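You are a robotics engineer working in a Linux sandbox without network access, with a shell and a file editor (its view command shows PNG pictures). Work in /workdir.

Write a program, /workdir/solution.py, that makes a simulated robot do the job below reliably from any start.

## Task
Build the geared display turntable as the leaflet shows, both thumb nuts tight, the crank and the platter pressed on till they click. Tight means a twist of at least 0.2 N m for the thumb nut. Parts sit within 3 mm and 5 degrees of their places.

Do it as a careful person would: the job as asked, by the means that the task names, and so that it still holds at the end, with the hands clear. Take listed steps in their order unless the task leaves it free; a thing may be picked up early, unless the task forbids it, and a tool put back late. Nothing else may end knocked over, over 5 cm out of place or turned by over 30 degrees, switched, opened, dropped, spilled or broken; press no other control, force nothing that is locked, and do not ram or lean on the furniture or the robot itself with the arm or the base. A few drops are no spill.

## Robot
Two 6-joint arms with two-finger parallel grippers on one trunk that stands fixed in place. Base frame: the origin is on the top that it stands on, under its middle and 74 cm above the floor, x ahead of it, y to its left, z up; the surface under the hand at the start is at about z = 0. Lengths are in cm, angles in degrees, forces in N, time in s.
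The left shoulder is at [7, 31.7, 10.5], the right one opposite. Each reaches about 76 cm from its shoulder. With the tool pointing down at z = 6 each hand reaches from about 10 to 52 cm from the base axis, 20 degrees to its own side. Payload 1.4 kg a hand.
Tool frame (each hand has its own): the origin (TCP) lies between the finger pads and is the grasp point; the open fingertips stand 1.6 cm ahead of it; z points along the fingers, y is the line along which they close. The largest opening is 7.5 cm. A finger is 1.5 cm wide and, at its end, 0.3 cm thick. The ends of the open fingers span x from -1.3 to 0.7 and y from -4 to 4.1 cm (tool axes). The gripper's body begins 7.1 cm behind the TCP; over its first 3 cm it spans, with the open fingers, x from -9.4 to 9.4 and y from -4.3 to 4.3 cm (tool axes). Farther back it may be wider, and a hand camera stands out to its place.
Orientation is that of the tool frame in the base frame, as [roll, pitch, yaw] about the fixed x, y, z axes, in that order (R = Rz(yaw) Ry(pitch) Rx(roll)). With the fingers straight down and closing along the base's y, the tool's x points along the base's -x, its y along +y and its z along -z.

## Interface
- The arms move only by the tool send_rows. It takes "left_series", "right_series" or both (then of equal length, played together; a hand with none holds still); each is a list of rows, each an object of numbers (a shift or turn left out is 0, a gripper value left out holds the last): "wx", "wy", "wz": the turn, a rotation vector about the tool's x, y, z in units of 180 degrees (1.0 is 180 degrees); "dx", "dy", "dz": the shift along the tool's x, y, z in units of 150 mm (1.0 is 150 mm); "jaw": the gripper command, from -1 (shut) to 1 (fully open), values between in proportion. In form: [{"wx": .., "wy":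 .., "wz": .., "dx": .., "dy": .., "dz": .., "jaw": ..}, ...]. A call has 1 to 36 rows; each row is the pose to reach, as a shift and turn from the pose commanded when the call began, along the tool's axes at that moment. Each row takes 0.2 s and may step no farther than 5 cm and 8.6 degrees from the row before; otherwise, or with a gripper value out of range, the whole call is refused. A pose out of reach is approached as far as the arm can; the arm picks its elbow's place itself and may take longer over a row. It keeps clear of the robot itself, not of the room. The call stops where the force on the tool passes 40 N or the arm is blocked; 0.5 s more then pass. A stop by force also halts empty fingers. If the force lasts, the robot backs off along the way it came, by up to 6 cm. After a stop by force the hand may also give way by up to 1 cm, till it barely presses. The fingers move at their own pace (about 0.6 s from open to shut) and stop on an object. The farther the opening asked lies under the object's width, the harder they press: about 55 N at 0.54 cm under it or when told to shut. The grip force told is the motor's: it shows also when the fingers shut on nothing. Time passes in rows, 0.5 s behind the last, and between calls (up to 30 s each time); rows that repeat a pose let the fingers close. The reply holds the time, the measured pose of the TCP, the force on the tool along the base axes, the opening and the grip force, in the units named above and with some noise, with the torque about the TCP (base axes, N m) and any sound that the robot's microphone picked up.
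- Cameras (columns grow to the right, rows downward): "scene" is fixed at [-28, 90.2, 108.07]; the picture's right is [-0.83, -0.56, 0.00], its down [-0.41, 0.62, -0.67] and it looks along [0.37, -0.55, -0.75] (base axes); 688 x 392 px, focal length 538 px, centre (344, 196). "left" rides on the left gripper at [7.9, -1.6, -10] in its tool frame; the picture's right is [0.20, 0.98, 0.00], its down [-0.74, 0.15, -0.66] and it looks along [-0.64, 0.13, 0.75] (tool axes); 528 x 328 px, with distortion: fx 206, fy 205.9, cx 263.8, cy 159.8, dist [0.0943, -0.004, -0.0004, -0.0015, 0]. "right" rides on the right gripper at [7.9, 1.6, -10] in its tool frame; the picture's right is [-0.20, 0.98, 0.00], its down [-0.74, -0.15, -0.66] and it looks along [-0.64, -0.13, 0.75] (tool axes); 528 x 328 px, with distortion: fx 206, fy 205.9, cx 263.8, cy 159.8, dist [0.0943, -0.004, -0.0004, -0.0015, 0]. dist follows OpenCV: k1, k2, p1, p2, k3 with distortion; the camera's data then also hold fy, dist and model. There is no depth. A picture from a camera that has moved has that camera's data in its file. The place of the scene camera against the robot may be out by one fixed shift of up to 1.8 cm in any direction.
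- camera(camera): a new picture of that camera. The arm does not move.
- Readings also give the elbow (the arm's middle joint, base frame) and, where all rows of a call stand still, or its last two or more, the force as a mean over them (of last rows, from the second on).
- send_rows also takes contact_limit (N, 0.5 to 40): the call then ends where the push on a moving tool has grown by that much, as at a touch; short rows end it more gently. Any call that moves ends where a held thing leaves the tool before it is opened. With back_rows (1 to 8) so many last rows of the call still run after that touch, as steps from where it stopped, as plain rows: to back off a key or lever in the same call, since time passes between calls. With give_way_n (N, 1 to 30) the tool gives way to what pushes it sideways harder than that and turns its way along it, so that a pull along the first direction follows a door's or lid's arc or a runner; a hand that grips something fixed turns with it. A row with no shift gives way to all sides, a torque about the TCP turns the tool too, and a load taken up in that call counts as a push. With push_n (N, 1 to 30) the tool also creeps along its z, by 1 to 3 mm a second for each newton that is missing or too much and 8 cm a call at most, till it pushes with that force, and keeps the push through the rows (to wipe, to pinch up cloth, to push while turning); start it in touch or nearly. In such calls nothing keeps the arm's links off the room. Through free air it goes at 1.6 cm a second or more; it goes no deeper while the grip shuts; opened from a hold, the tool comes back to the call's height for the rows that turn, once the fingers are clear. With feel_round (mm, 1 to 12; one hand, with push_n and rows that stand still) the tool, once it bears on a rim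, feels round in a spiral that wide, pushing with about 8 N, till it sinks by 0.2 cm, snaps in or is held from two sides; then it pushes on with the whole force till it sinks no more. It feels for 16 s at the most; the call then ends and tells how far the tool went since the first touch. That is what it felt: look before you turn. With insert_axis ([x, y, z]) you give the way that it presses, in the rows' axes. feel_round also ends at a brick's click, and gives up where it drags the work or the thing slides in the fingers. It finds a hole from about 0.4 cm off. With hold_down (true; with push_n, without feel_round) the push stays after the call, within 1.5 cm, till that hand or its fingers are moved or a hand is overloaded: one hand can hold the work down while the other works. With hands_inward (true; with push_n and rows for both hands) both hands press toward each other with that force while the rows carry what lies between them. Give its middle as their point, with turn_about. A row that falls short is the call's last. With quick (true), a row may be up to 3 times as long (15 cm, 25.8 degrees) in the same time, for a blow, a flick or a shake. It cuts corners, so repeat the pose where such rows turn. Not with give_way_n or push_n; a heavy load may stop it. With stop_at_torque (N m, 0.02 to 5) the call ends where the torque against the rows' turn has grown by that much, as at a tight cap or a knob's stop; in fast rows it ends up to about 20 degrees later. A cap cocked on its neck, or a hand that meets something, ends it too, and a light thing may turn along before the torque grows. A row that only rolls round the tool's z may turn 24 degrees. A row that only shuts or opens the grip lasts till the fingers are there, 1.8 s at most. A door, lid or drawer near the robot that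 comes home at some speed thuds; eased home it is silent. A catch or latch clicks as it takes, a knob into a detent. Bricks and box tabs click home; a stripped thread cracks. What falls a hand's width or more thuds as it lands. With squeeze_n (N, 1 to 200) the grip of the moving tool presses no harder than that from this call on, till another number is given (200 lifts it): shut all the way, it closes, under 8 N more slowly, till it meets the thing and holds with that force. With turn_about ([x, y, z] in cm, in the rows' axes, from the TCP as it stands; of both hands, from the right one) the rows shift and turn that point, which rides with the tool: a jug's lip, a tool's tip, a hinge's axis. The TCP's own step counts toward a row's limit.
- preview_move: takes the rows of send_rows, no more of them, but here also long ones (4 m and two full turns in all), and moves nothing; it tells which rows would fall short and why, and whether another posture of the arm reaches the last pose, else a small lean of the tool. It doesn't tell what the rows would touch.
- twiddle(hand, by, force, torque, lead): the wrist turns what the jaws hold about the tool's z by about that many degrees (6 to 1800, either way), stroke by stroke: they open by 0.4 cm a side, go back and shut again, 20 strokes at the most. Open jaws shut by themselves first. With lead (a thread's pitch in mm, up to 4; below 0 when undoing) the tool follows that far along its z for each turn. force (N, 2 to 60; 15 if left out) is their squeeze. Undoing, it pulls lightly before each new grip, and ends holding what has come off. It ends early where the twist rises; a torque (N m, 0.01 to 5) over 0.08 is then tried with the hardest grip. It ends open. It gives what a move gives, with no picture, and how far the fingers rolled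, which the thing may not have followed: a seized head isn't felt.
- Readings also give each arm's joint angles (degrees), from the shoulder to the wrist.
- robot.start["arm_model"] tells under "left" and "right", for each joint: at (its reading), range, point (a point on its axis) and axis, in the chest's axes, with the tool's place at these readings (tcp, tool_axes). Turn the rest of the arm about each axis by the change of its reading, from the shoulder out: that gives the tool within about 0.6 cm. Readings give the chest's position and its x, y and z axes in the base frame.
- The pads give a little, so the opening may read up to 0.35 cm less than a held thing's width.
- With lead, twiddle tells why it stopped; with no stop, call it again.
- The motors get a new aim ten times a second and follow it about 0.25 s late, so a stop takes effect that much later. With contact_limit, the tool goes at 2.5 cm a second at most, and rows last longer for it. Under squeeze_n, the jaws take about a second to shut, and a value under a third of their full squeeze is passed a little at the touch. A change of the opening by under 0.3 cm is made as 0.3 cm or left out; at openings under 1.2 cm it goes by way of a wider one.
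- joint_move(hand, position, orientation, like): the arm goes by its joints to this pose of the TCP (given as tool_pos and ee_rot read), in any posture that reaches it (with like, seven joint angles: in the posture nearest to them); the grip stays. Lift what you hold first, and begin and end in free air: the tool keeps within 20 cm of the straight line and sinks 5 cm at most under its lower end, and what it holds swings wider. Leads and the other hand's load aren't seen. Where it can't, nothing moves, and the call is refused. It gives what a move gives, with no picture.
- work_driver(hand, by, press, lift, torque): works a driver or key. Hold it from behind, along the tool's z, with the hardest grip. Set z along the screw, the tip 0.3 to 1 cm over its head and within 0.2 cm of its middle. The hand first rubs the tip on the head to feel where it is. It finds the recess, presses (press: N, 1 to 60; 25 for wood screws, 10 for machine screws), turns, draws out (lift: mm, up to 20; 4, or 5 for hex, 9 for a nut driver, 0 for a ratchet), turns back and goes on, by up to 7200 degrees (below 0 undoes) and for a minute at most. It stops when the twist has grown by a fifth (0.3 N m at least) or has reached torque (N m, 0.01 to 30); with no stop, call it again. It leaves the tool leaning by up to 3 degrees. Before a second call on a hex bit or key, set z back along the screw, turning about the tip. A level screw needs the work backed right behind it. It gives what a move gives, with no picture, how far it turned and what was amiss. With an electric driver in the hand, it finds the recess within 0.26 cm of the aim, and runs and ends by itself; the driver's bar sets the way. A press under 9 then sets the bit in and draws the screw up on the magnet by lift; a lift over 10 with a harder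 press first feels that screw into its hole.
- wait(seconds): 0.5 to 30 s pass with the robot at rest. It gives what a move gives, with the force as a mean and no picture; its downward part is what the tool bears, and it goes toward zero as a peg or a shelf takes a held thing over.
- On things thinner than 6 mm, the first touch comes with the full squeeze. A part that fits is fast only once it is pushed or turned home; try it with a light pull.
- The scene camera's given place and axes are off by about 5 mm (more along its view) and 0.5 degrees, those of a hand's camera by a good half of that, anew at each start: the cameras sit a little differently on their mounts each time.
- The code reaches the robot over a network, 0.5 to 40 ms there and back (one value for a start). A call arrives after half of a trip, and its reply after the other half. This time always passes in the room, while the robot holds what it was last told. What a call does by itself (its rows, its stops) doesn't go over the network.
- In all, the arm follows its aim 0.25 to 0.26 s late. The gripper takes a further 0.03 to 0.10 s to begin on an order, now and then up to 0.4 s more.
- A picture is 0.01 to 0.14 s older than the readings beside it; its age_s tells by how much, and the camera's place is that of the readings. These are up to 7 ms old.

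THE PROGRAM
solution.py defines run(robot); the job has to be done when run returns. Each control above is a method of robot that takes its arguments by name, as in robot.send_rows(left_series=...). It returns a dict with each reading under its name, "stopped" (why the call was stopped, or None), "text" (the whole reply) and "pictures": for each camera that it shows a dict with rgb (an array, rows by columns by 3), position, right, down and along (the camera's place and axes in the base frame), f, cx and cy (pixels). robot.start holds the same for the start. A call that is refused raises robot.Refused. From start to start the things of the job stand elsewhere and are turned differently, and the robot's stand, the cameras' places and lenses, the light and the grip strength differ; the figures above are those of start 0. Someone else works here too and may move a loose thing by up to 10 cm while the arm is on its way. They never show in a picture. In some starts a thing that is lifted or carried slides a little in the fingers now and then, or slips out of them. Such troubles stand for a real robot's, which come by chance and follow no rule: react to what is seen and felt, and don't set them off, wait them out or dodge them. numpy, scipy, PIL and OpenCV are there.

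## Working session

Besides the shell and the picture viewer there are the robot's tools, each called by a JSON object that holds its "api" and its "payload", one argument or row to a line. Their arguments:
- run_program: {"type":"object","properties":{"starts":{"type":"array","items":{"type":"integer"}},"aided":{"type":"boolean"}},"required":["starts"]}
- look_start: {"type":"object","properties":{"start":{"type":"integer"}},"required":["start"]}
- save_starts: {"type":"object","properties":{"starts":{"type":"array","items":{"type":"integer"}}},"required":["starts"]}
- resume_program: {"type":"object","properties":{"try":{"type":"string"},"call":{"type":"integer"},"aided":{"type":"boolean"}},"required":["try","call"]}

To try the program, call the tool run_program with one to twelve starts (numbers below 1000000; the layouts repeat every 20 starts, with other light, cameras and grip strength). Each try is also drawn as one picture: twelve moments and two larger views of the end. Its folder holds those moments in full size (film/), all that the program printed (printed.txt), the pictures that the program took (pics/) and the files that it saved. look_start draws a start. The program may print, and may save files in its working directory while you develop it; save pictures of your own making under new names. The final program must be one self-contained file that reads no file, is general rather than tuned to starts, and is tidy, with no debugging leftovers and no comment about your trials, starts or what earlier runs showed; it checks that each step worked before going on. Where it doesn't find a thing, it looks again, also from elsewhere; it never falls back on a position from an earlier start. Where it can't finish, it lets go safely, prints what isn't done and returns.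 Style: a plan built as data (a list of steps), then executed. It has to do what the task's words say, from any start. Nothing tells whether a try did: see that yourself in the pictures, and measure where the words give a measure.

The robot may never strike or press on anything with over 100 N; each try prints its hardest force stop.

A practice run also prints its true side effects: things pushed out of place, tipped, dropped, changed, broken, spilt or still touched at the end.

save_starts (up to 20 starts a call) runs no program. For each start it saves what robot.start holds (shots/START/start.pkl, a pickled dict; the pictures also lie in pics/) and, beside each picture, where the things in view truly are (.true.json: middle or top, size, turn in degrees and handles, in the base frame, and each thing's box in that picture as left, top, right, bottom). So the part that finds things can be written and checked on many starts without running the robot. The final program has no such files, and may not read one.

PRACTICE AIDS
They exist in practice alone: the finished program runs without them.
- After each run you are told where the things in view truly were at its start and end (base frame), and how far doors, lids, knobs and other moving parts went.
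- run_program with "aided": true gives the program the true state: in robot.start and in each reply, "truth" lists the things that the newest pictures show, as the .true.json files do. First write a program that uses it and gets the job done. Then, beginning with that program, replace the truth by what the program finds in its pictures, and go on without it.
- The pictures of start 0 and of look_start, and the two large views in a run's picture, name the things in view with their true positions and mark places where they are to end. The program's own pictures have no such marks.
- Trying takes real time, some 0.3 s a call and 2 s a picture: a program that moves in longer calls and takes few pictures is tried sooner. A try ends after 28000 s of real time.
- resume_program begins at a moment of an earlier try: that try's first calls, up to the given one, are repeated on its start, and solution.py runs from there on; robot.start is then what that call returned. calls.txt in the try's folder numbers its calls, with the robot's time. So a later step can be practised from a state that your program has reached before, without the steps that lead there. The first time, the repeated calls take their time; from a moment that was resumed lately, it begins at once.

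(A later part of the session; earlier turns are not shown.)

```bash
cd /workdir; ls -la; ls src runs v; wc -l src/*.py *.py
```

```text
total 116
drwxr-xr-x  9 agent agent  4096 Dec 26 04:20 .
drwxr-xr-x 22 root  root   4096 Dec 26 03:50 ..
drwxr-xr-x  2 agent agent  4096 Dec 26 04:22 __pycache__
-rw-r--r--  1 agent agent   183 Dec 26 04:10 build.py
-rw-r--r--  1 agent agent  3966 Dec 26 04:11 cal.py
-rw-r--r--  1 agent agent 28847 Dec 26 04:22 core.py
-rw-r--r--  1 agent agent  3857 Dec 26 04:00 lab.py
-rw-r--r--  1 agent agent   723 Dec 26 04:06 ml.py
-rw-r--r--  1 agent agent   746 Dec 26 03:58 mont.py
drwxr-xr-x  2 agent agent  4096 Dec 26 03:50 pics
drwxr-xr-x  8 agent agent  4096 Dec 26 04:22 runs
drwxr-xr-x 22 agent agent  4096 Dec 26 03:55 shots
-rw-r--r--  1 agent agent  2382 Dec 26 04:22 solution.py
drwxr-xr-x  2 agent agent  4096 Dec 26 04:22 src
drwxr-xr-x  3 agent agent  4096 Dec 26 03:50 start0
-rw-r--r--  1 agent agent   660 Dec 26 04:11 t1.py
-rw-r--r--  1 agent agent   840 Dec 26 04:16 t2.py
-rw-r--r--  1 agent agent   622 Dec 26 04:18 t3.py
-rw-r--r--  1 agent agent  1608 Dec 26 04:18 t4.py
-rw-r--r--  1 agent agent   883 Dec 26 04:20 t5.py
-rw-r--r--  1 agent agent  1313 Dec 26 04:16 tl.py
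drwxr-xr-x  2 agent agent  4096 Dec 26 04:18 v
runs:
002_start1
003_start1
004_start1
005_start1
005_start3
006_start2

src:
a_geom.py
b_solids.py
c_view.py
d_arm.py

v:
a.png
b.png
base_views.pkl
base_views2.pkl
base_views3.pkl
base_views4.pkl
s0.png
scenes0.png
scenes1.png
   81 src/a_geom.py
  140 src/b_solids.py
  252 src/c_view.py
  193 src/d_arm.py
    4 build.py
   62 cal.py
  666 core.py
   76 lab.py
   13 ml.py
   17 mont.py
   44 solution.py
   14 t1.py
   14 t2.py
   12 t3.py
   31 t4.py
   18 t5.py
   28 tl.py
 1665 total
```

```bash
cd /workdir; cat src/a_geom.py src/b_solids.py
```

```text
import itertools
from collections import namedtuple

import cv2
import numpy as np
from scipy.spatial import ConvexHull
from scipy.spatial.transform import Rotation

# ---------------------------------------------------------------- poses (4 x 4 matrices, cm)

UP = np.array([0.0, 0.0, 1.0])
DEG = np.pi / 180


def pose(position=(0, 0, 0), rotation=None):
    T = np.eye(4)
    T[:3, 3] = position
    if rotation is not None:
        T[:3, :3] = rotation
    return T


def turn(vector):
    return cv2.Rodrigues(np.asarray(vector, float))[0]


def turn_vector(R):
    return Rotation.from_matrix(R).as_rotvec()


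def yawed(degrees):
    return turn(UP * degrees * DEG)


def inverse(T):
    return pose(-T[:3, :3].T @ T[:3, 3], T[:3, :3].T)


def apply(T, points):
    return np.asarray(points, float) @ T[:3, :3].T + T[:3, 3]


def nudged(T, twist):
    """T shifted by twist[:3] and turned about its own origin by twist[3:], in the outer axes."""
    return pose(T[:3, 3] + twist[:3], turn(twist[3:]) @ T[:3, :3])


def gap(A, B):
    """The twist that nudges B onto A."""
    return np.r_[A[:3, 3] - B[:3, 3], turn_vector(A[:3, :3] @ B[:3, :3].T)]


def shifted(T, shift):
    return pose(T[:3, 3] + shift, T[:3, :3])


def norm(v):
    return np.linalg.norm(v, axis=-1)


def unit(v):
    v = np.asarray(v, float)
    return v / (norm(v)[..., None] + 1e-12)


def bearing(v):
    return np.arctan2(v[1], v[0]) / DEG


def wrapped(angle, period=360.0):
    return (angle + period / 2) % period - period / 2


def lean(T):
    """Degrees between T's z and the vertical."""
    return np.arccos(np.clip(T[2, 2], -1, 1)) / DEG


def true_rotation(M):
    u, _, vt = np.linalg.svd(M)
    return u @ vt


# ---------------------------------------------------------------- solids

PAINTS = {
    'wood': (215, 185, 135), 'plate': (70, 72, 75), 'flank': (95, 85, 65), 'tray': (160, 167, 175),
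    'red': (190, 40, 40), 'blue': (35, 90, 200), 'yellow': (225, 175, 30), 'brass': (150, 108, 30),
    'black': (38, 38, 38), 'white': (240, 238, 228), 'hole': (15, 12, 10), 'finger': (66, 64, 60),
    'steel': None, 'bright': None, 'unknown': None,
}
PAINT = {name: k for k, name in enumerate(PAINTS)}
COLOUR = np.array([c or (np.nan,) * 3 for c in PAINTS.values()], float)


class Cylinder:
    """Upright cylinder; trust weighs its top rim, flanks and bottom rim as edges to look for."""

    def __init__(self, radius, z0, z1, paint, at=(0, 0), top=None, trust=(1, 1, 1), count=None):
        self.radius, self.z0, self.z1, self.at = radius, z0, z1, np.array(at, float)
        self.paint, self.top, self.trust = PAINT[paint], PAINT[top or paint], trust
        self.count = count or (int(np.clip(radius * 32, 16, 72)), int((z1 - z0) / 0.17))

    def outline(self, eye):
        around, along = self.count
        a = np.arange(around) * 2 * np.pi / around
        ring = self.at + self.radius * np.c_[np.cos(a), np.sin(a)]
        tangent = np.c_[-np.sin(a), np.cos(a), np.zeros(around)]
        to_eye = eye[:2] - self.at
        half = np.arccos(min(1.0, self.radius / max(norm(to_eye), 1e-6)))
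        heights = self.z0 + (self.z1 - self.z0) * (np.arange(along) + 0.5) / max(along, 1)
        pieces = [(np.c_[ring, np.full(around, self.z1)], tangent, self.trust[0]),
                  (np.c_[ring, np.full(around, self.z0)], tangent, self.trust[2])]
        for side in (-1, 1):
            b = bearing(to_eye) * DEG + side * half
            foot = self.at + self.radius * np.array([np.cos(b), np.sin(b)])
            pieces.append((np.c_[np.tile(foot, (along, 1)), heights], np.tile(UP, (along, 1)), self.trust[1]))
        return [piece for piece in pieces if piece[2] and len(piece[0])]

    def hit(self, eye, rays):
        o = eye[:2] - self.at
        a = rays[:, 0] ** 2 + rays[:, 1] ** 2 + 1e-12
        b = rays[:, :2] @ o
        root = b * b - a * (o @ o - self.radius ** 2)
        half = np.sqrt(np.maximum(root, 0))
        dz = np.where(abs(rays[:, 2]) < 1e-9, 1e-9, rays[:, 2])
        t0, t1 = (self.z0 - eye[2]) / dz, (self.z1 - eye[2]) / dz
        wall, cap = (-b - half) / a, np.minimum(t0, t1)
        enter = np.maximum(wall, cap)
        inside = (root > 0) & (enter > 0) & (enter <= np.minimum((-b + half) / a, np.maximum(t0, t1)))
        return np.where(inside, enter, np.inf), np.where(cap > wall, self.top, self.paint)

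    def corners(self):
        a = np.arange(12) * np.pi / 6
        ring = self.at + self.radius * np.c_[np.cos(a), np.sin(a)]
        return np.vstack([np.c_[ring, np.full(12, z)] for z in (self.z0, self.z1)])


class Hull:
    """Convex solid; edges lists (from, to, trust) of the corners to look for."""

    def __init__(self, points, paint, top=None, edges=(), step=0.4):
        self.points = np.array(points, float)
        self.planes = np.unique(ConvexHull(self.points).equations.round(6), axis=0)
        self.paints = np.where(self.planes[:, 2] > 0.99, PAINT[top or paint], PAINT[paint])
        self.pieces = []
        for i, j, trust in edges:
            a, b = self.points[i], self.points[j]
            n = max(1, int(norm(b - a) / step + 0.37))
            if trust:
                self.pieces.append((a + np.outer((np.arange(n) + 0.5) / n, b - a),
                                    np.tile(unit(b - a), (n, 1)), trust))

    def outline(self, eye):
        return self.pieces

    def hit(self, eye, rays):
        slope = rays @ self.planes[:, :3].T
        slope[abs(slope) < 1e-9] = 1e-9
        t = -(self.planes[:, :3] @ eye + self.planes[:, 3]) / slope
        entering = np.where(slope < 0, t, -np.inf)
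        enter, leave = entering.max(1), np.where(slope > 0, t, np.inf).min(1)
        return np.where((enter > 0) & (enter <= leave), enter, np.inf), self.paints[entering.argmax(1)]

    def corners(self):
        return self.points


def prism(polygon, z0, z1, paint, top=None, trust=(1, 1), step=0.4):
    n = len(polygon)
    points = [(x, y, z) for z in (z1, z0) for x, y in polygon]
    edges = [(k * n + i, k * n + (i + 1) % n, trust[k]) for k in (0, 1) for i in range(n)]
    return Hull(points, paint, top, edges, step)


def block(x, y, z, paint, **more):
    return prism([(x[0], y[0]), (x[1], y[0]), (x[1], y[1]), (x[0], y[1])], z[0], z[1], paint, **more)


def bore(radius, z, at=(0, 0), trust=1):
    return Cylinder(radius, z, z + 0.004, 'hole', at, trust=(trust, 0, 0))


class Body:
    """Solids that move together."""

    def __init__(self, name, solids, T=None):
        self.name, self.solids, self.T = name, solids, np.eye(4) if T is None else T
        corners = np.vstack([s.corners() for s in solids])
        self.middle = (corners.min(0) + corners.max(0)) / 2
        self.reach = norm(corners - self.middle).max() * 1.05

    def at(self, T):
        other = Body.__new__(Body)
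        other.__dict__.update(self.__dict__, T=T)
        return other

    def outline(self, eye):
        """Edge points and tangents (own frame) seen from eye (outer frame), with their trust."""
        eye = apply(inverse(self.T), eye)
        pieces = [piece for s in self.solids for piece in s.outline(eye)]
        return (np.vstack([p[0] for p in pieces]), np.vstack([p[1] for p in pieces]),
                np.concatenate([np.full(len(p[0]), float(p[2])) for p in pieces]))


def cast(bodies, eye, rays):
    """Distance, paint and body number of what each unit ray from eye meets first."""
    depth = np.full(len(rays), np.inf)
    paint = np.where(rays[:, 2] < -0.2, PAINT['wood'], PAINT['unknown'])
    owner = np.full(len(rays), -1)
    for k, body in enumerate(bodies):
        to_middle = apply(body.T, body.middle) - eye
        near = np.flatnonzero(to_middle @ to_middle - (rays @ to_middle) ** 2 < body.reach ** 2)
        if not len(near):
            continue
        own_eye, own_rays = apply(inverse(body.T), eye), rays[near] @ body.T[:3, :3]
        for solid in body.solids:
            t, p = solid.hit(own_eye, own_rays)
            first = t < depth[near]
            depth[near[first]], paint[near[first]], owner[near[first]] = t[first], p[first], k
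    return depth, paint, owner
```

```bash
cd /workdir; cat src/c_view.py src/d_arm.py
```

```text
# ---------------------------------------------------------------- pictures and fitting

class View:
    """A picture with its lens and the camera's pose T (x right, y down, z along)."""

    def __init__(self, picture):
        self.rgb = np.asarray(picture['rgb'], np.float32)
        self.size = np.array(self.rgb.shape[1::-1])
        self.f = np.array([picture['f'], picture.get('fy', picture['f'])], float)
        self.c = np.array([picture['cx'], picture['cy']], float)
        self.dist = np.array(picture.get('dist', np.zeros(5)), float)
        axes = np.array([picture[k] for k in ('right', 'down', 'along')], float).T
        self.told = pose(picture['position'], true_rotation(axes))
        self.T = self.told
        self.slopes = {}

    @property
    def eye(self):
        return self.T[:3, 3]

    def project(self, points):
        p = (np.asarray(points, float) - self.eye) @ self.T[:3, :3]
        z = np.maximum(p[..., 2], 1e-3)
        x, y = np.clip(p[..., 0] / z, -2.5, 2.5), np.clip(p[..., 1] / z, -2.5, 2.5)
        k1, k2, p1, p2, k3 = self.dist
        r = x * x + y * y
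        s = 1 + r * (k1 + r * (k2 + r * k3))
        return np.stack([x * s + 2 * p1 * x * y + p2 * (r + 2 * x * x),
                         y * s + p1 * (r + 2 * y * y) + 2 * p2 * x * y], -1) * self.f + self.c

    def rays(self, pixels):
        K = np.array([[self.f[0], 0, self.c[0]], [0, self.f[1], self.c[1]], [0, 0, 1]])
        flat = cv2.undistortPoints(np.asarray(pixels, float).reshape(-1, 1, 2), K, self.dist)[:, 0]
        return unit(np.c_[flat, np.ones(len(flat))]) @ self.T[:3, :3].T

    def on_plane(self, pixels, z):
        rays = self.rays(pixels)
        return self.eye + rays * ((z - self.eye[2]) / np.minimum(rays[:, 2], -0.02))[:, None]

    def within(self, pixels, margin=3):
        return ((pixels >= margin) & (pixels <= self.size - 1 - margin)).all(-1)

    def flow(self, points, pivot):
        """How the pixels of these points move with a twist about pivot: n x 2 x 6."""
        here = self.project(points)
        by_shift = np.stack([(self.project(points + d) - here) / 0.01 for d in np.eye(3) * 0.01], -1)
        return np.concatenate([by_shift, np.cross((points - pivot)[:, None], by_shift)], -1)

    def slope(self, blur):
        """Colour gradients of the blurred picture, scaled so that a step reads its height."""
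        if blur not in self.slopes:
            soft = cv2.GaussianBlur(self.rgb, (0, 0), blur)
            gain = 2.5 * np.hypot(blur, 1.0) / 8
            self.slopes[blur] = [cv2.Sobel(soft, cv2.CV_32F, *d, scale=gain) for d in ((1, 0), (0, 1))]
        return self.slopes[blur]


def sample(image, pixels, how=cv2.INTER_LINEAR):
    flat = np.asarray(pixels, np.float32).reshape(-1, 2)
    rows = -(-len(flat) // 1024)
    grid = np.zeros((rows * 1024, 2), np.float32)
    grid[:len(flat)] = flat
    out = cv2.remap(image, grid.reshape(rows, 1024, 2), None, how, borderMode=cv2.BORDER_REPLICATE)
    return out.reshape(rows * 1024, -1)[:len(flat)].reshape(pixels.shape[:-1] + image.shape[2:])


def edge_strength(step, expected):
    """0 to 1: how well colour steps pass for edges with the expected change (zeros if any will do)."""
    size = norm(step)
    agree = np.einsum('...k,...k', step, expected) / (size + 1e-6)
    gate = np.where(expected.any(-1), np.clip((agree - 0.15) / 0.55, 0, 1), 0.8)
    return gate * size ** 2 / (size ** 2 + 22.0 ** 2)


class Edges:
    """The edges of a body that a view should show, given the other bodies around it."""

    def __init__(self, view, body, around, slack=2.0):
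        self.view, self.body = view, body
        points, tangents, trust = body.outline(view.eye)
        self.index = np.arange(len(points))
        world = apply(body.T, points)
        keep = view.within(view.project(world), 4) & ((world - view.eye) @ view.T[:3, 2] > 2)
        self.points, self.tangents, self.trust, self.index = points, tangents, trust, self.index
        self.expected = np.zeros((len(points), 3))
        self.keep(keep)
        if len(self):
            self.label(around, slack)

    def __len__(self):
        return len(self.points)

    def keep(self, which):
        for name in ('points', 'tangents', 'trust', 'expected', 'index'):
            setattr(self, name, getattr(self, name)[which])

    def label(self, around, slack):
        view, n = self.view, len(self)
        pixels, normals = self.lines()
        to_point = apply(self.body.T, self.points) - view.eye
        rays = np.vstack([unit(to_point)] + [view.rays(pixels + normals * d) for d in (-1.3, 1.3, -slack, slack)])
        bodies = [self.body] + [b for b in around if b.name != self.body.name]
        depth, paint, owner = (a.reshape(5, n) for a in cast(bodies, view.eye, rays))
        distance = norm(to_point)
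        covered = ((owner[1:] > 0) & (depth[1:] < distance - 0.9)).any(0)
        change = np.nan_to_num(COLOUR[paint[2]] - COLOUR[paint[1]])
        self.expected = unit(change) * (norm(change) > 1)[:, None]
        self.keep((depth[0] > distance - 0.12) & ~covered & (paint[1] != paint[2]))

    def lines(self):
        world = apply(self.body.T, self.points)
        pixels = self.view.project(world)
        along = unit(self.view.project(world + self.tangents @ self.body.T[:3, :3].T * 0.01) - pixels)
        return pixels, along[:, ::-1] * (1, -1)

    def match(self, spread):
        """Pixels, normals, offsets to the likeliest edges nearby, and the strengths of those."""
        pixels, normals = self.lines()
        reach = int(min(2.5 * spread + 1, 14) * 2)
        t = np.arange(-reach - 3, reach + 4) / 2
        line = pixels[:, None] + normals[:, None] * t[:, None]
        along = (normals[:, ::-1] * (1, -1))[:, None]
        profile = sum(sample(self.view.rgb, line + along * d, cv2.INTER_CUBIC) for d in (-0.8, 0, 0.8)) / 3
        step = (profile[:, 4:] + profile[:, 3:-1] - profile[:, 1:-3] - profile[:, :-4]) * 0.8
        size, t = norm(step), t[3:-3]
        before, here, after = size[:, :-2], size[:, 1:-1], size[:, 2:]
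        strength = edge_strength(step[:, 1:-1], self.expected[:, None]) * ((here >= before) & (here > after))
        offset = t + 0.25 * np.clip((after - before) / np.maximum(2 * here - before - after, 1e-6), -1, 1)
        best = (strength * here ** 0.3 * np.exp(-0.5 * (offset / (1.5 * spread)) ** 2)).argmax(1)
        rows = np.arange(len(self))
        return pixels, normals, offset[rows, best], strength[rows, best] * self.view.within(pixels)

    def support(self):
        """The trusted edge points that lie on an edge of the picture, and all trusted ones."""
        if not len(self):
            return 0.0, 0.0
        _, _, offset, strength = self.match(0.8)
        return float((self.trust * np.minimum(1, 1.6 * strength) * np.exp(-0.5 * (offset / 0.9) ** 2)).sum()), \
            float(self.trust.sum())


Fit = namedtuple('Fit', 'T found share spread')


def spread_of(shift, degrees, axes=None):
    """Square root of a twist's covariance from its deviations along and about the given axes."""
    root = np.diag(np.r_[np.broadcast_to(shift, 3), np.broadcast_to(degrees, 3) * DEG])
    return root if axes is None else np.kron(np.eye(2), axes) @ root


class Fitter:
    """Moves one pose, a camera's or a body's, until the model's edges lie on the pictures' edges.

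    With a body, the views are taken as they are and the body moves; without one, the single view
    moves against the marks. root is the prior's spread, as spread_of gives it.
    """

    def __init__(self, views, around, root, body=None, marks=(), mean=None):
        self.views, self.around, self.root, self.body = views, around, root, body
        self.marks = [body] if body else marks
        self.mover, self.sign = (body, 1) if body else (views[0], -1)
        self.mean = self.mover.T if mean is None else mean

    def edges(self, slack=2.0):
        found = [Edges(v, m, self.around + getattr(v, 'hands', []), slack) for v in self.views for m in self.marks]
        return [e for e in found if len(e)]

    def flow(self, e):
        return self.sign * e.view.flow(apply(e.body.T, e.points), self.mover.T[:3, 3]) @ self.root

    def whitened(self):
        return np.linalg.solve(self.root, gap(self.mover.T, self.mean))

    def guesses(self, count):
        """The likeliest poses within the prior, by random search on ever sharper pictures."""
        edges = self.edges()
        total = sum(len(e) for e in edges)
        if total < 8:
            return [self.mover.T]
        random = np.random.default_rng(0)
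        for e in edges:
            e.keep(random.random(len(e)) < max(170 / total, 12 / len(e)))
        terms = [(e, *e.lines(), self.flow(e).astype(np.float32)) for e in edges if len(e)]
        flows = np.vstack([t[3] for t in terms])
        size, axes = np.linalg.eigh(np.einsum('nij,nik->jk', flows, flows) / len(flows))
        size = np.sqrt(np.maximum(size, 1e-9))
        trust = sum(e.trust.sum() for e in edges)

        def score(x, blur):
            total = 0
            for e, pixels, normals, flow in terms:
                at = pixels + (x.astype(np.float32) @ flow.reshape(-1, 6).T).reshape(len(x), -1, 2)
                gx, gy = (sample(g, at) for g in e.view.slope(blur))
                step = gx * normals[:, :1].astype(np.float32) + gy * normals[:, 1:].astype(np.float32)
                total = total + (edge_strength(step * 0.6, e.expected.astype(np.float32))
                                 * e.view.within(at, 0)) @ e.trust
            return total / trust - 0.004 * (x ** 2).sum(1)

        def leaders(x, value, apart, count):
            chosen = []
            for k in np.argsort(-value)[:300]:
                if all(norm(((x[k] - c) @ axes) * size) > apart for c in chosen):
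                    chosen.append(x[k])
                    if len(chosen) == count:
                        break
            return np.array(chosen)

        x = random.normal(size=(int(np.clip(60 * np.prod(np.maximum(size / 2.5, 1)), 200, 2500)), 6)) * 1.15
        x[0] = 0
        blurs = [b for b in (5.0, 3.5, 2.2) if b < size.max() * 0.6] + [1.4, 1.4]
        for blur in blurs:
            best = leaders(x, score(x, blur), blur * 1.2, 10)
            steps = (random.normal(size=(len(best), 40, 6)) * np.minimum(0.55 * blur / size, 0.5)) @ axes.T
            steps[:, 0] = 0
            x = (best[:, None] + steps).reshape(-1, 6)
        return [nudged(self.mover.T, self.root @ x) for x in leaders(x, score(x, 1.4), 2.5, count)]

    def refine(self, spreads):
        normal = np.eye(6)
        for k, spread in enumerate(spreads):
            if k % 3 == 0:
                edges = self.edges(max(2.0, spread))
            if not edges:
                break
            rows, misses, weights = [], [], []
            for e in edges:
                _, normals, offset, strength = e.match(spread)
                rows.append(np.einsum('ni,nij->nj', normals, self.flow(e)))
                misses.append(offset)
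                weights.append(strength * e.trust)
            J, miss, weight = np.vstack(rows), np.concatenate(misses), np.concatenate(weights)
            x, step = self.whitened(), np.zeros(6)
            for _ in range(4):
                w = weight / (1 + ((miss - J @ step) / spread) ** 2) ** 2 / (0.6 + spread) ** 2
                normal = J.T @ (J * w[:, None]) + np.eye(6)
                step = np.linalg.solve(normal, J.T @ (w * miss) - x)
            self.mover.T = nudged(self.mover.T, self.root @ step)
        found, total = np.sum([e.support() for e in self.edges()] + [(0, 1e-6)], 0)
        return Fit(self.mover.T, found, found / total, self.root @ np.linalg.inv(normal) @ self.root.T)

    def run(self, tries=3):
        """The best fit; tries is how many coarse guesses to refine besides the pose as it stands."""
        fits = []
        for T in [self.mover.T] + (self.guesses(tries) if tries else []):
            self.mover.T = T
            fit = self.refine((2.5, 1.8, 1.2, 0.9, 0.7, 0.7))
            fits.append((fit.found * (0.5 + fit.share) - 0.5 * (self.whitened() ** 2).sum(), fit))
        best = max(fits, key=lambda f: f[0])[1]
        self.mover.T = best.T
        return best


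# ---------------------------------------------------------------- arms

JOINTS = [0, 1, 3, 4, 5, 6]
DOWN = np.diag([-1.0, 1.0, -1.0])
STIFFNESS = np.array([80, 80, 80, 10, 10, 10.0])       # N m per radian
FRICTION = np.array([0.45, 1.05, 1.0, 0.8, 0.8, 0.85])  # degrees by which a moving joint trails
FULL_OPENING = 7.5


class Trouble(Exception):
    """A step did not go as it should."""


class Chain:
    """Kinematics of one arm, in joint readings (degrees)."""

    def __init__(self, model, chest):
        self.zero = np.array(model['at'])[JOINTS]
        self.range = np.array(model['range'])[JOINTS]
        self.points = apply(chest, np.array(model['point'])[JOINTS])
        self.axes = unit(np.array(model['axis'])[JOINTS]) @ chest[:3, :3].T
        self.home = chest @ pose(model['tcp'], true_rotation(np.array(model['tool_axes']).T))

    def links(self, q):
        """Tool pose, and each joint's point and axis."""
        R, t, points, axes = np.eye(3), np.zeros(3), np.zeros((6, 3)), np.zeros((6, 3))
        for k, angle in enumerate((q - self.zero) * DEG):
            points[k], axes[k] = R @ self.points[k] + t, R @ self.axes[k]
            R = R @ turn(self.axes[k] * angle)
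            t = points[k] - R @ self.points[k]
        return pose(t, R) @ self.home, points, axes

    def tool(self, q):
        return self.links(q)[0]

    def jacobian(self, q, point=(0, 0, 0)):
        """Tool pose, and the twist of a point of the tool per degree of each joint."""
        T, points, axes = self.links(q)
        return T, np.c_[np.cross(axes, apply(T, point) - points), axes].T * DEG

    def solve(self, T, q):
        q = np.array(q, float)
        for _ in range(30):
            here, J = self.jacobian(q)
            miss = gap(T, here)
            if abs(miss).max() < 2e-5:
                return q
            step = np.linalg.lstsq(J, miss, rcond=1e-6)[0]
            q += step * min(1, 25 / abs(step).max())
        return None

    def room(self, q):
        """Degrees left to the nearest joint limit."""
        return min((q - self.range[:, 0]).min(), (self.range[:, 1] - q).min())


class Arm:
    """Drives one arm by its joint readings, leading each joint by the angle that friction costs."""

    def __init__(self, link, side):
        start = link.reading
        self.link, self.side = link, side
        self.chain = Chain(start['arm_model'][side], pose(start['chest position'], np.array(start['chest axes']).T))
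        self.shoulder = self.chain.points[0]
        self.q = self.chain.zero
        self.read()
        self.command = self.chain.tool(self.q)
        self.aim = self.q.copy()
        self.trail = np.array([-FRICTION, FRICTION])

    def __getitem__(self, name):
        return self.link.reading[self.side + '_' + name]

    def read(self):
        told = pose(self['tool_pos'], Rotation.from_euler('xyz', self['ee_rot'], degrees=True).as_matrix())
        angles = np.array(self['joint angles'])[JOINTS]
        T, J = self.chain.jacobian(angles)
        weight = np.r_[[1 / 0.015] * 3, [1 / (0.05 * DEG)] * 3][:, None]
        self.q = angles + np.linalg.lstsq(np.vstack([J * weight, np.eye(6) / 0.05]),
                                          np.r_[gap(told, T) * weight[:, 0], np.zeros(6)], rcond=None)[0]
        self.width = self['grip_width']

    def jump(self, q):
        """Goes by the joints to an absolute aim, which also tells the aim that later rows start from."""
        T = self.chain.tool(q)
        angles = Rotation.from_matrix(T[:3, :3]).as_euler('xyz', degrees=True)
        reply = self.link.call('joint_move', hand=self.side, position=T[:3, 3].tolist(), orientation=angles.tolist())
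        self.command, self.aim = T, np.array(q)
        if reply['stopped']:
            self.halted()
        return reply

    def halted(self):
        self.command, self.aim = self.chain.tool(self.q), self.q.copy()

    def send(self, aims, opening=None, **options):
        """Plays joint aims as rows; returns why the robot stopped, or None."""
        path, last = [], self.aim
        for q in aims:
            q = np.clip(q, self.chain.range[:, 0] + 0.3, self.chain.range[:, 1] - 0.3)
            step = gap(self.chain.tool(q), self.chain.tool(last))
            n = int(max(norm(step[:3]) / 4.5, norm(step[3:]) / DEG / 7.8)) + 1
            path += [last + (q - last) * k / n for k in range(1, n + 1)]
            last = q
        for first in range(0, len(path), 36):
            chunk, rows = path[first:first + 36], []
            for q in chunk:
                step = inverse(self.command) @ self.chain.tool(q)
                numbers = np.r_[step[:3, 3] / 15, turn_vector(step[:3, :3]) / np.pi]
                rows.append(dict(zip(('dx', 'dy', 'dz', 'wx', 'wy', 'wz'), numbers.tolist())))
                if opening is not None:
                    rows[-1]['jaw'] = float(np.clip(2 * opening / FULL_OPENING - 1, -1, 1))
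            reply = self.link.call('send_rows', **{self.side + '_series': rows}, **options)
            self.command, self.aim = self.chain.tool(chunk[-1]), chunk[-1]
            if reply['stopped']:
                self.halted()
                return reply['stopped']
        return None

    def slack(self):
        """The aim at which no joint is pulled either way."""
        return self.q + self.trail.mean(0)

    def follow(self, path, rest=2, learn=True, extra=0.0, **options):
        """Moves the joints along a path of readings; extra is added to the aims, as for a push."""
        start, last, aims = self.q.copy(), self.q.copy(), []
        pull = np.zeros(6)
        for q in path:
            pull = np.clip(pull + (q - last) / 0.04, -1, 1)
            aims.append(q + self.trail.mean(0) + pull * np.diff(self.trail, axis=0)[0] / 2 + extra)
            last = q
        stopped = self.send(aims + aims[-1:] * rest, **options)
        if learn and not stopped:
            for j in np.flatnonzero(abs(pull) > 0.99):
                way = int(pull[j] > 0)
                seen = pull[j] * (self.aim[j] - self.q[j])
                known = pull[j] * self.trail[way, j]
                moved = abs(self.q[j] - start[j]) > 0.06
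                known += (0.6 if moved else 1.0) * (seen - known)
                self.trail[way, j] = pull[j] * np.clip(known, 0.2 * FRICTION[j], 2.0 * FRICTION[j])
        return stopped

    def correction(self, goal, point, tolerance):
        """The joint steps that best bring a point of the tool to where it is at the joint goal.

        Each joint that moves lands a little off, so only those move that are worth it.
        """
        J = self.chain.jacobian(self.q, point)[1] / tolerance[:, None]
        miss = J @ (goal - self.q)
        best, least = np.zeros(6), miss @ miss
        for count in range(1, 7):
            for chosen in map(list, itertools.combinations(range(6), count)):
                part = J[:, chosen]
                step = np.linalg.solve(part.T @ part + 1e-3 * np.eye(count), part.T @ miss)
                cost = ((miss - part @ step) ** 2).sum() + (part ** 2).sum() * 0.07 ** 2
                if cost < least and abs(step).min() > 0.05:
                    best, least = np.zeros(6), cost
                    best[chosen] = step
        return best, norm(miss)

    def settle(self, goal, point=(0, 0, 0), across=0.04, height=0.12, tries=6):
        tolerance = np.array([across, across, height, 0.6 * DEG, 0.6 * DEG, 1.5 * DEG])
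        for _ in range(tries):
            step, miss = self.correction(goal, point, tolerance)
            if miss < 1.3 or not step.any():
                break
            stopped = self.follow([self.q + step])
            if stopped:
                return stopped
        return None

    def push_aim(self, force, point=(0, 0, 0), torque=(0, 0, 0)):
        """How far the aims must lie beyond the joints for a force (N) at a point of the tool."""
        J = self.chain.jacobian(self.q, point)[1] / DEG
        return J.T @ np.r_[np.asarray(force) / 100, torque] / STIFFNESS / DEG


class Link:
    """The robot with its latest readings."""

    def __init__(self, robot):
        self.robot, self.reading, self.arms = robot, dict(robot.start), {}
        self.arms = {side: Arm(self, side) for side in ('left', 'right')}

    def call(self, name, **arguments):
        reply = getattr(self.robot, name)(**arguments)
        if 'clock' in reply:
            self.reading.update(reply)
            for arm in self.arms.values():
                arm.read()
        return reply
```

```bash
cd /workdir; cat lab.py ml.py tl.py cal.py build.py solution.py
```

```text
import numpy as np, pickle, os, sys, time
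from scipy.spatial.transform import Rotation as Rot
np.set_printoptions(precision=2, suppress=True, linewidth=200)
def rpy(R): return Rot.from_matrix(R).as_euler('xyz', degrees=True)
def mat(e): return Rot.from_euler('xyz', e, degrees=True).as_matrix()
DOWN = np.diag([-1., 1., -1.])
def Rz(a): return Rot.from_euler('z', a, degrees=True).as_matrix()
def Ry(a): return Rot.from_euler('y', a, degrees=True).as_matrix()
def Rx(a): return Rot.from_euler('x', a, degrees=True).as_matrix()
def rv(R): return Rot.from_matrix(R).as_rotvec()
def ex(v): return Rot.from_rotvec(v).as_matrix()
CAM = {'left': np.array([7.9, -1.6, -10]), 'right': np.array([7.9, 1.6, -10])}
ALONG = {'left': np.array([-.64, .13, .75]), 'right': np.array([-.64, -.13, .75])}
IDX=[0,1,3,4,5,6]
class Kin:
    def __init__(s, start, h):
        m=start['arm_model'][h]
        c=np.array([0,0,10.5])
        s.q0=np.array(m['at'])[IDX]; s.P=np.array(m['point'])[IDX]+c; s.A=np.array(m['axis'])[IDX]
        s.A/=np.linalg.norm(s.A,axis=1)[:,None]
        s.p0=np.array(m['tcp'])+c
        u,_,v=np.linalg.svd(np.array(m['tool_axes']).T); s.R0=u@v
    def fk(s,q,jac=False):
        R=np.eye(3);t=np.zeros(3);ax=[];pt=[]
        for a,p,d in zip(s.A,s.P,np.radians(q-s.q0)):
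            ax.append(R@a);pt.append(R@p+t)
            Q=ex(a*d); t=R@(p-Q@p)+t; R=R@Q
        p=R@s.p0+t
        if jac: return p,R@s.R0,np.array([np.r_[np.cross(a,p-o),a] for a,o in zip(ax,pt)]).T
        return p,R@s.R0
    def ik(s,p,R,q):
        q=np.array(q,float)
        for _ in range(20):
            pp,RR,J=s.fk(q,True)
            e=np.r_[p-pp,rv(R@RR.T)]
            q+=np.clip(np.degrees(np.linalg.solve(J,e)),-20,20)
            if abs(e).max()<1e-6:break
        return q
class Lab:
    def __init__(s,robot):
        s.r=robot; s.log=[]; s.cmd={}; s.last=robot.start
        s.k={h:Kin(robot.start,h) for h in ('left','right')} if 'arm_model' in robot.start else None
    def meas(s,h): return np.array(s.last[h+'_tool_pos']),mat(s.last[h+'_ee_rot'])
    def q(s,h): return np.array(s.last[h+'_joint angles'])[IDX]
    def rec(s,tag,h,r):
        if 'clock' in r: s.last=r
        s.log.append(dict(tag=tag,h=h,r=r,last=s.last,cmd=s.cmd.get(h)))
        return r
    def go(s,h,p,R,tag='go'):
        try: r=s.r.joint_move(hand=h,position=[float(x) for x in p],orientation=[float(x) for x in rpy(R)])
        except s.r.Refused as e:
            print('refused',h,p,e); return None
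        s.cmd[h]=(np.array(p,float),R); return s.rec(tag,h,r)
    def rows(s,h,poses,tag='rows',jaw=None,**kw):
        p0,R0=s.cmd[h]; rows=[]
        for p,R in poses:
            d=R0.T@(p-p0)/15; w=rv(R0.T@R)/np.pi
            row=dict(zip(('dx','dy','dz','wx','wy','wz'),map(float,np.r_[d,w])))
            if jaw is not None: row['jaw']=jaw
            rows.append(row)
        r=s.r.send_rows(**{h+'_series':rows},**kw)
        s.cmd[h]=(np.array(poses[-1][0],float),poses[-1][1]); return s.rec(tag,h,r)
    def line(s,h,p,R,n=None,**kw):
        p0,R0=s.cmd[h]; w=rv(R0.T@R); p=np.array(p,float)
        n=n or max(1,int(np.ceil(max(np.linalg.norm(p-p0)/2.5,np.degrees(np.linalg.norm(w))/7))))
        return s.rows(h,[(p0+(p-p0)*k/n,R0@ex(w*k/n)) for k in range(1,n+1)],**kw)
    def snap(s,h,tag='snap'): return s.rec(tag,h,s.r.camera(camera=h))
    def view(s,h,target,dist,yaw,tilt,tag='view'):
        R=Rz(yaw)@Ry(-tilt)@DOWN
        cam=np.array(target)-dist*(R@ALONG[h])
        if s.go(h,cam-R@CAM[h],R): return s.snap(h,tag)
    def show(s,h,tag=''):
        p,R=s.meas(h); pc,Rc=s.cmd[h]; k=s.k[h]
        qm=k.ik(p,R,s.q(h)); qc=k.ik(pc,Rc,qm)
        print(f'{tag:8s}',s.last['clock'],'p',p,'e',p-pc,'q',qm,'lag',qc-qm,'F',s.last[h+'_force'],s.last['stopped'] or '')
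    def save(s): pickle.dump(dict(start=s.r.start,log=s.log),open('log.pkl','wb'))
import pickle, numpy as np
from PIL import Image, ImageDraw
def load(run): return pickle.load(open(f'runs/{run}/log.pkl','rb'))
def pics(D,tag=None):
    return [e for e in D['log'] if e['r'].get('pictures') and (tag is None or e['tag']==tag)]
def sheet(arrs,out='v/a.png',cols=4,scale=1.0,labels=None):
    ims=[Image.fromarray(a).resize((int(a.shape[1]*scale),int(a.shape[0]*scale)),Image.BICUBIC) for a in arrs]
    w=max(i.width for i in ims);h=max(i.height for i in ims)
    W=Image.new('RGB',(w*cols,h*((len(ims)+cols-1)//cols)))
    for i,im in enumerate(ims):
        ImageDraw.Draw(im).text((3,3),str(i if labels is None else labels[i]),fill=(0,255,0))
        W.paste(im,(w*(i%cols),h*(i//cols)))
    W.save(out)
import os
os.environ["OPENBLAS_NUM_THREADS"]="1"
import pickle, numpy as np, cv2, time
from core import *
from ml import *
cv2.setNumThreads(1)
np.set_printoptions(precision=2, suppress=True, linewidth=200)
def toolT(last,h): return pose(last[h+'_tool_pos'],Rotation.from_euler('xyz',last[h+'_ee_rot'],degrees=True).as_matrix())
def draw(view,bodies,around=(),scale=3,crop=None,match=True,gamma=1.0):
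    H,W=view.rgb.shape[:2]
    E=[Edges(view,b,list(around)+list(bodies)+getattr(view,'hands',[])) for b in bodies]
    E=[e for e in E if len(e)]
    if crop=='auto':
        if E:
            p=np.vstack([e.lines()[0] for e in E]); lo=np.maximum(p.min(0)-12,0).astype(int); hi=np.minimum(p.max(0)+12,[W,H]).astype(int)
            crop=(lo[0],lo[1],hi[0],hi[1])
        else: crop=None
    x0,y0,x1,y1=crop or (0,0,W,H)
    x0=max(x0,0);y0=max(y0,0)
    a=(255*(view.rgb[y0:y1,x0:x1]/255)**gamma).astype(np.uint8)
    im=cv2.resize(a,None,fx=scale,fy=scale,interpolation=cv2.INTER_CUBIC)
    for e in E:
        p,n,o,s=e.match(0.8)
        for pp,oo,ss in zip(p,o,s):
            q=((pp-[x0,y0]+.5)*scale-.5)*16
            good=ss>0.25 and abs(oo)<1
            cv2.circle(im,tuple(q.astype(int).tolist()),14 if scale>2 else 10,(0,255,0) if good or not match else (255,0,255),-1,cv2.LINE_AA,4)
    return im
from tl import *
def finger(s,p=None):
    p=p or dict(near=0.62,tipz=1.6,tipx=-0.8,tipy=0.2,kz=-1.0,kx=-2.9,ky=0.65,uz=-5.2,ux=-6.0,uy=2.4,ui=0.35)
    def sec(z,x,y0,y1): return [(p['near'],s*y0,z),(p['near'],s*y1,z),(x,s*y1,z),(x,s*y0,z)]
    a=sec(p['tipz'],p['tipx'],0,p['tipy']); b=sec(p['kz'],p['kx'],0,p['ky']); c=sec(p['uz'],p['ux'],p['ui'],p['uy']); d=sec(-7.2,p['ux'],p['ui'],p['uy'])
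    E=[(i,i+4,1) for i in range(4)]
    return [Hull(a+b,'finger',edges=E+[(i,(i+1)%4,1) for i in range(4)],step=0.15),Hull(b+c,'finger',edges=E,step=0.2),Hull(c+d,'finger')]
FING={s:Body(f'f{s}',finger(s)) for s in (-1,1)}
PALM=Body('palm',[block((-9.4,0.8),(-6,6),(-11,-6.3),'finger',trust=(0,0))])
def hand(T,w): return [FING[s].at(T@pose((0,s*w/2,0))) for s in (-1,1)]+[PALM.at(T)]
def mkview(e):
    h=e['h']; v=View(e['r']['pictures'][h]); v.e=e; v.h=h
    v.mount=inverse(toolT(e['last'],h))@v.told
    v.hands=hand(toolT(e['last'],h),e['last'][h+'_grip_width'])
    return v
def move(v,T):
    v.T=T; v.hands=hand(T@inverse(v.mount),v.e['last'][v.h+'_grip_width'])
BP=dict(L=10.8,W=4.8,t=0.6,rr=1.1,x1=-3.8,x2=0.0,x3=3.8,br=0.65,bz1=1.9,bz2=1.9,bz3=1.9,hr=0.36,s1=-8.8,s2=8.8,hexr=1.04,hexz=1.3,sr=0.3,sz=5.6)
def base(p):
    S=[block((-p['L'],p['L']),(-p['W'],p['W']),(0,p['t']),'flank',top='plate',trust=(1,0.4))]
    for k,c in ((1,'red'),(2,'yellow'),(3,'blue')):
        x=p[f'x{k}']
        S+=[Cylinder(p['rr'],p['t'],p['t']+0.01,c,(x,0),trust=(1,0,0),count=(36,0)),Cylinder(p['br'],p['t'],p[f'bz{k}'],'brass',(x,0),trust=(1,1,0.5),count=(20,6)),bore(p['hr'],p[f'bz{k}'],(x,0),0.3)]
    for k in (1,2):
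        x=p[f's{k}']; a=np.arange(6)*np.pi/3
        S+=[prism(np.c_[x+p['hexr']*np.cos(a),p['hexr']*np.sin(a)],p['t'],p['hexz'],'steel',top='bright',trust=(0.5,0),step=0.25),Cylinder(p['sr'],p['hexz'],p['sz'],'steel',(x,0),trust=(0.7,0.7,0),count=(16,24))]
    return S
def shapefit(items,make,p,free,movers,iters=6,prior=0.1,spreads=(1.5,1,0.8,0.7,0.6,0.6,0.5,0.5),bias=True):
    """items: (view, body, around, mover); joint Gauss-Newton over shape numbers and the poses of movers {id:(obj,sign,root)}"""
    p=dict(p); keys=list(movers); p0=dict(p); means={k:movers[k][0].T.copy() for k in keys}
    for it in range(iters):
        sp=spreads[min(it,len(spreads)-1)]
        n=len(free)+6*len(keys); H=np.zeros((n,n)); g=np.zeros(n)
        shapes=[Body('m',make(p))]+[Body('m',make({**p,k:p[k]+0.002})) for k in free]
        res=[]
        for v,b,around,mk in items:
            b.solids=shapes[0].solids; b.middle=shapes[0].middle; b.reach=shapes[0].reach
            e=Edges(v,b,around+v.hands)
            if not len(e): continue
            px,nn,off,st=e.match(sp)
            J=np.zeros((len(e),n))
            for i,s in enumerate(shapes[1:]):
                q=s.at(b.T).outline(v.eye)[0]
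                if len(q)!=len(b.outline(v.eye)[0]): continue
                J[:,i]=((v.project(apply(b.T,q[e.index]))-px)*nn).sum(1)/0.002
            if mk is not None:
                o,sg,root=movers[mk]; i=len(free)+6*keys.index(mk)
                J[:,i:i+6]=np.einsum('ni,nij->nj',nn,sg*v.flow(apply(b.T,e.points),o.T[:3,3])@root)
            w=st*e.trust/(1+(off/sp)**2)**2
            H+=J.T@(J*w[:,None]); g+=J.T@(w*off); res.append(off[(st>0.4)])
        for i,k in enumerate(free): H[i,i]+=1/prior**2; g[i]-=(p[k]-p0[k])/prior**2
        for j,k in enumerate(keys):
            i=len(free)+6*j; o,sg,root=movers[k]; H[i:i+6,i:i+6]+=np.eye(6); g[i:i+6]-=np.linalg.solve(root,gap(o.T,means[k]))
        d=np.linalg.solve(H,g)
        for i,k in enumerate(free): p[k]+=d[i]
        for j,k in enumerate(keys):
            o,sg,root=movers[k]; i=len(free)+6*j; T=nudged(o.T,root@d[i:i+6])
            if sg<0: move(o,T)
            else: o.T=T
    sd=np.sqrt(np.diag(np.linalg.inv(H)))
    print('median |off|',np.median(abs(np.concatenate(res))).round(3),' '.join(f'{k}={p[k]:.3f}({sd[i]:.3f})' for i,k in enumerate(free)))
    return p
import glob,sys
def source(): return ''.join(open(f).read() for f in sorted(glob.glob('/workdir/src/*.py')))
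if __name__=='__main__':
    open('/workdir/core.py','w').write(source())
import sys; sys.path.insert(0,'/workdir')
from core import *
import pickle
np.set_printoptions(precision=2, suppress=True, linewidth=200)
def run(robot):
    L=Link(robot); A=L.arms['right']; C=A.chain
    A.jump(C.solve(pose((28,-28,15),DOWN),A.q))
    def line(T,step=2.0,**kw):
        T0=C.tool(A.q); g=gap(T,T0); n=int(max(norm(g[:3])/step,norm(g[3:])/DEG/6))+1; q=A.q; P=[]
        for k in range(1,n+1): q=C.solve(nudged(T0,g*k/n),q); P.append(q)
        A.follow(P,**kw); return q
    rng=np.random.default_rng(0)
    tip=(0,0,3)
    for trial in range(10):
        p=np.array([rng.uniform(20,33),rng.uniform(-8,8),11]); T=pose(p,yawed(bearing(p-A.shoulder)+rng.uniform(-70,70))@turn([0,-5*DEG,0])@DOWN)
        q=line(T); errs=[]
        def err(T): return (apply(C.tool(A.q),tip)-apply(T,tip))*10
        errs.append(err(T))
        for i in range(6):
            c=L.reading['clock']; A.settle(q,tip,tries=1)
            if L.reading['clock']==c: break
            errs.append(err(T))
        L.call('wait',seconds=3); errs.append(err(T))
        print('go',' '.join(np.array2string(e,precision=1) for e in errs), gap(T,C.tool(A.q))[3:]/DEG)
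        errs=[]
        for k in range(1,6):
            T2=shifted(T,(0,0,-0.4*k)); q=C.solve(T2,q)
            st,_=A.correction(q,tip,np.array([.04,.04,.12,.01,.01,.026])); A.follow([A.q+st]); errs.append(err(T2))
        print('   down',' '.join(np.array2string(e,precision=1) for e in errs), A.trail[0],A.trail[1])
    line(pose((24,-16,12),yawed(30)@DOWN),opening=0)
    q=line(pose((16,-12,4),yawed(60)@DOWN))
    for z in np.arange(3.6,-4.5,-0.6):
        T=pose((16,-12,z),yawed(60)@DOWN); q=C.solve(T,q); s=A.follow([q],learn=False,rest=3)
        J=C.jacobian(A.q)[1]/DEG; J[:3]/=100
        print(round(z,1),C.tool(A.q)[:3,3],'lag',A.aim-A.q,'tau',J.T@np.r_[A['force'],A['ft_torque']],A['force'],s)
        if s: break
    print(L.reading['text'])
    line(pose((16,-12,4),yawed(60)@DOWN),learn=False)
    line(pose((16,-12,1.0),yawed(60)@DOWN),learn=False)
    for F in ([0,0,-8],[0,0,-16],[0,0,-24],[4,0,-24],[0,4,-24],[-4,0,-24],[0,-4,-24],[0,0,-32]):
        s=A.send([A.slack()+A.push_aim(F,(0,0,1.6))]*4)
        J=C.jacobian(A.q)[1]/DEG; J[:3]/=100
        print(F,C.tool(A.q)[:3,3],'lag',A.aim-A.q,'tau',J.T@np.r_[A['force'],A['ft_torque']],A['force'],s)
    line(pose((16,-12,8),yawed(60)@DOWN),learn=False)
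```

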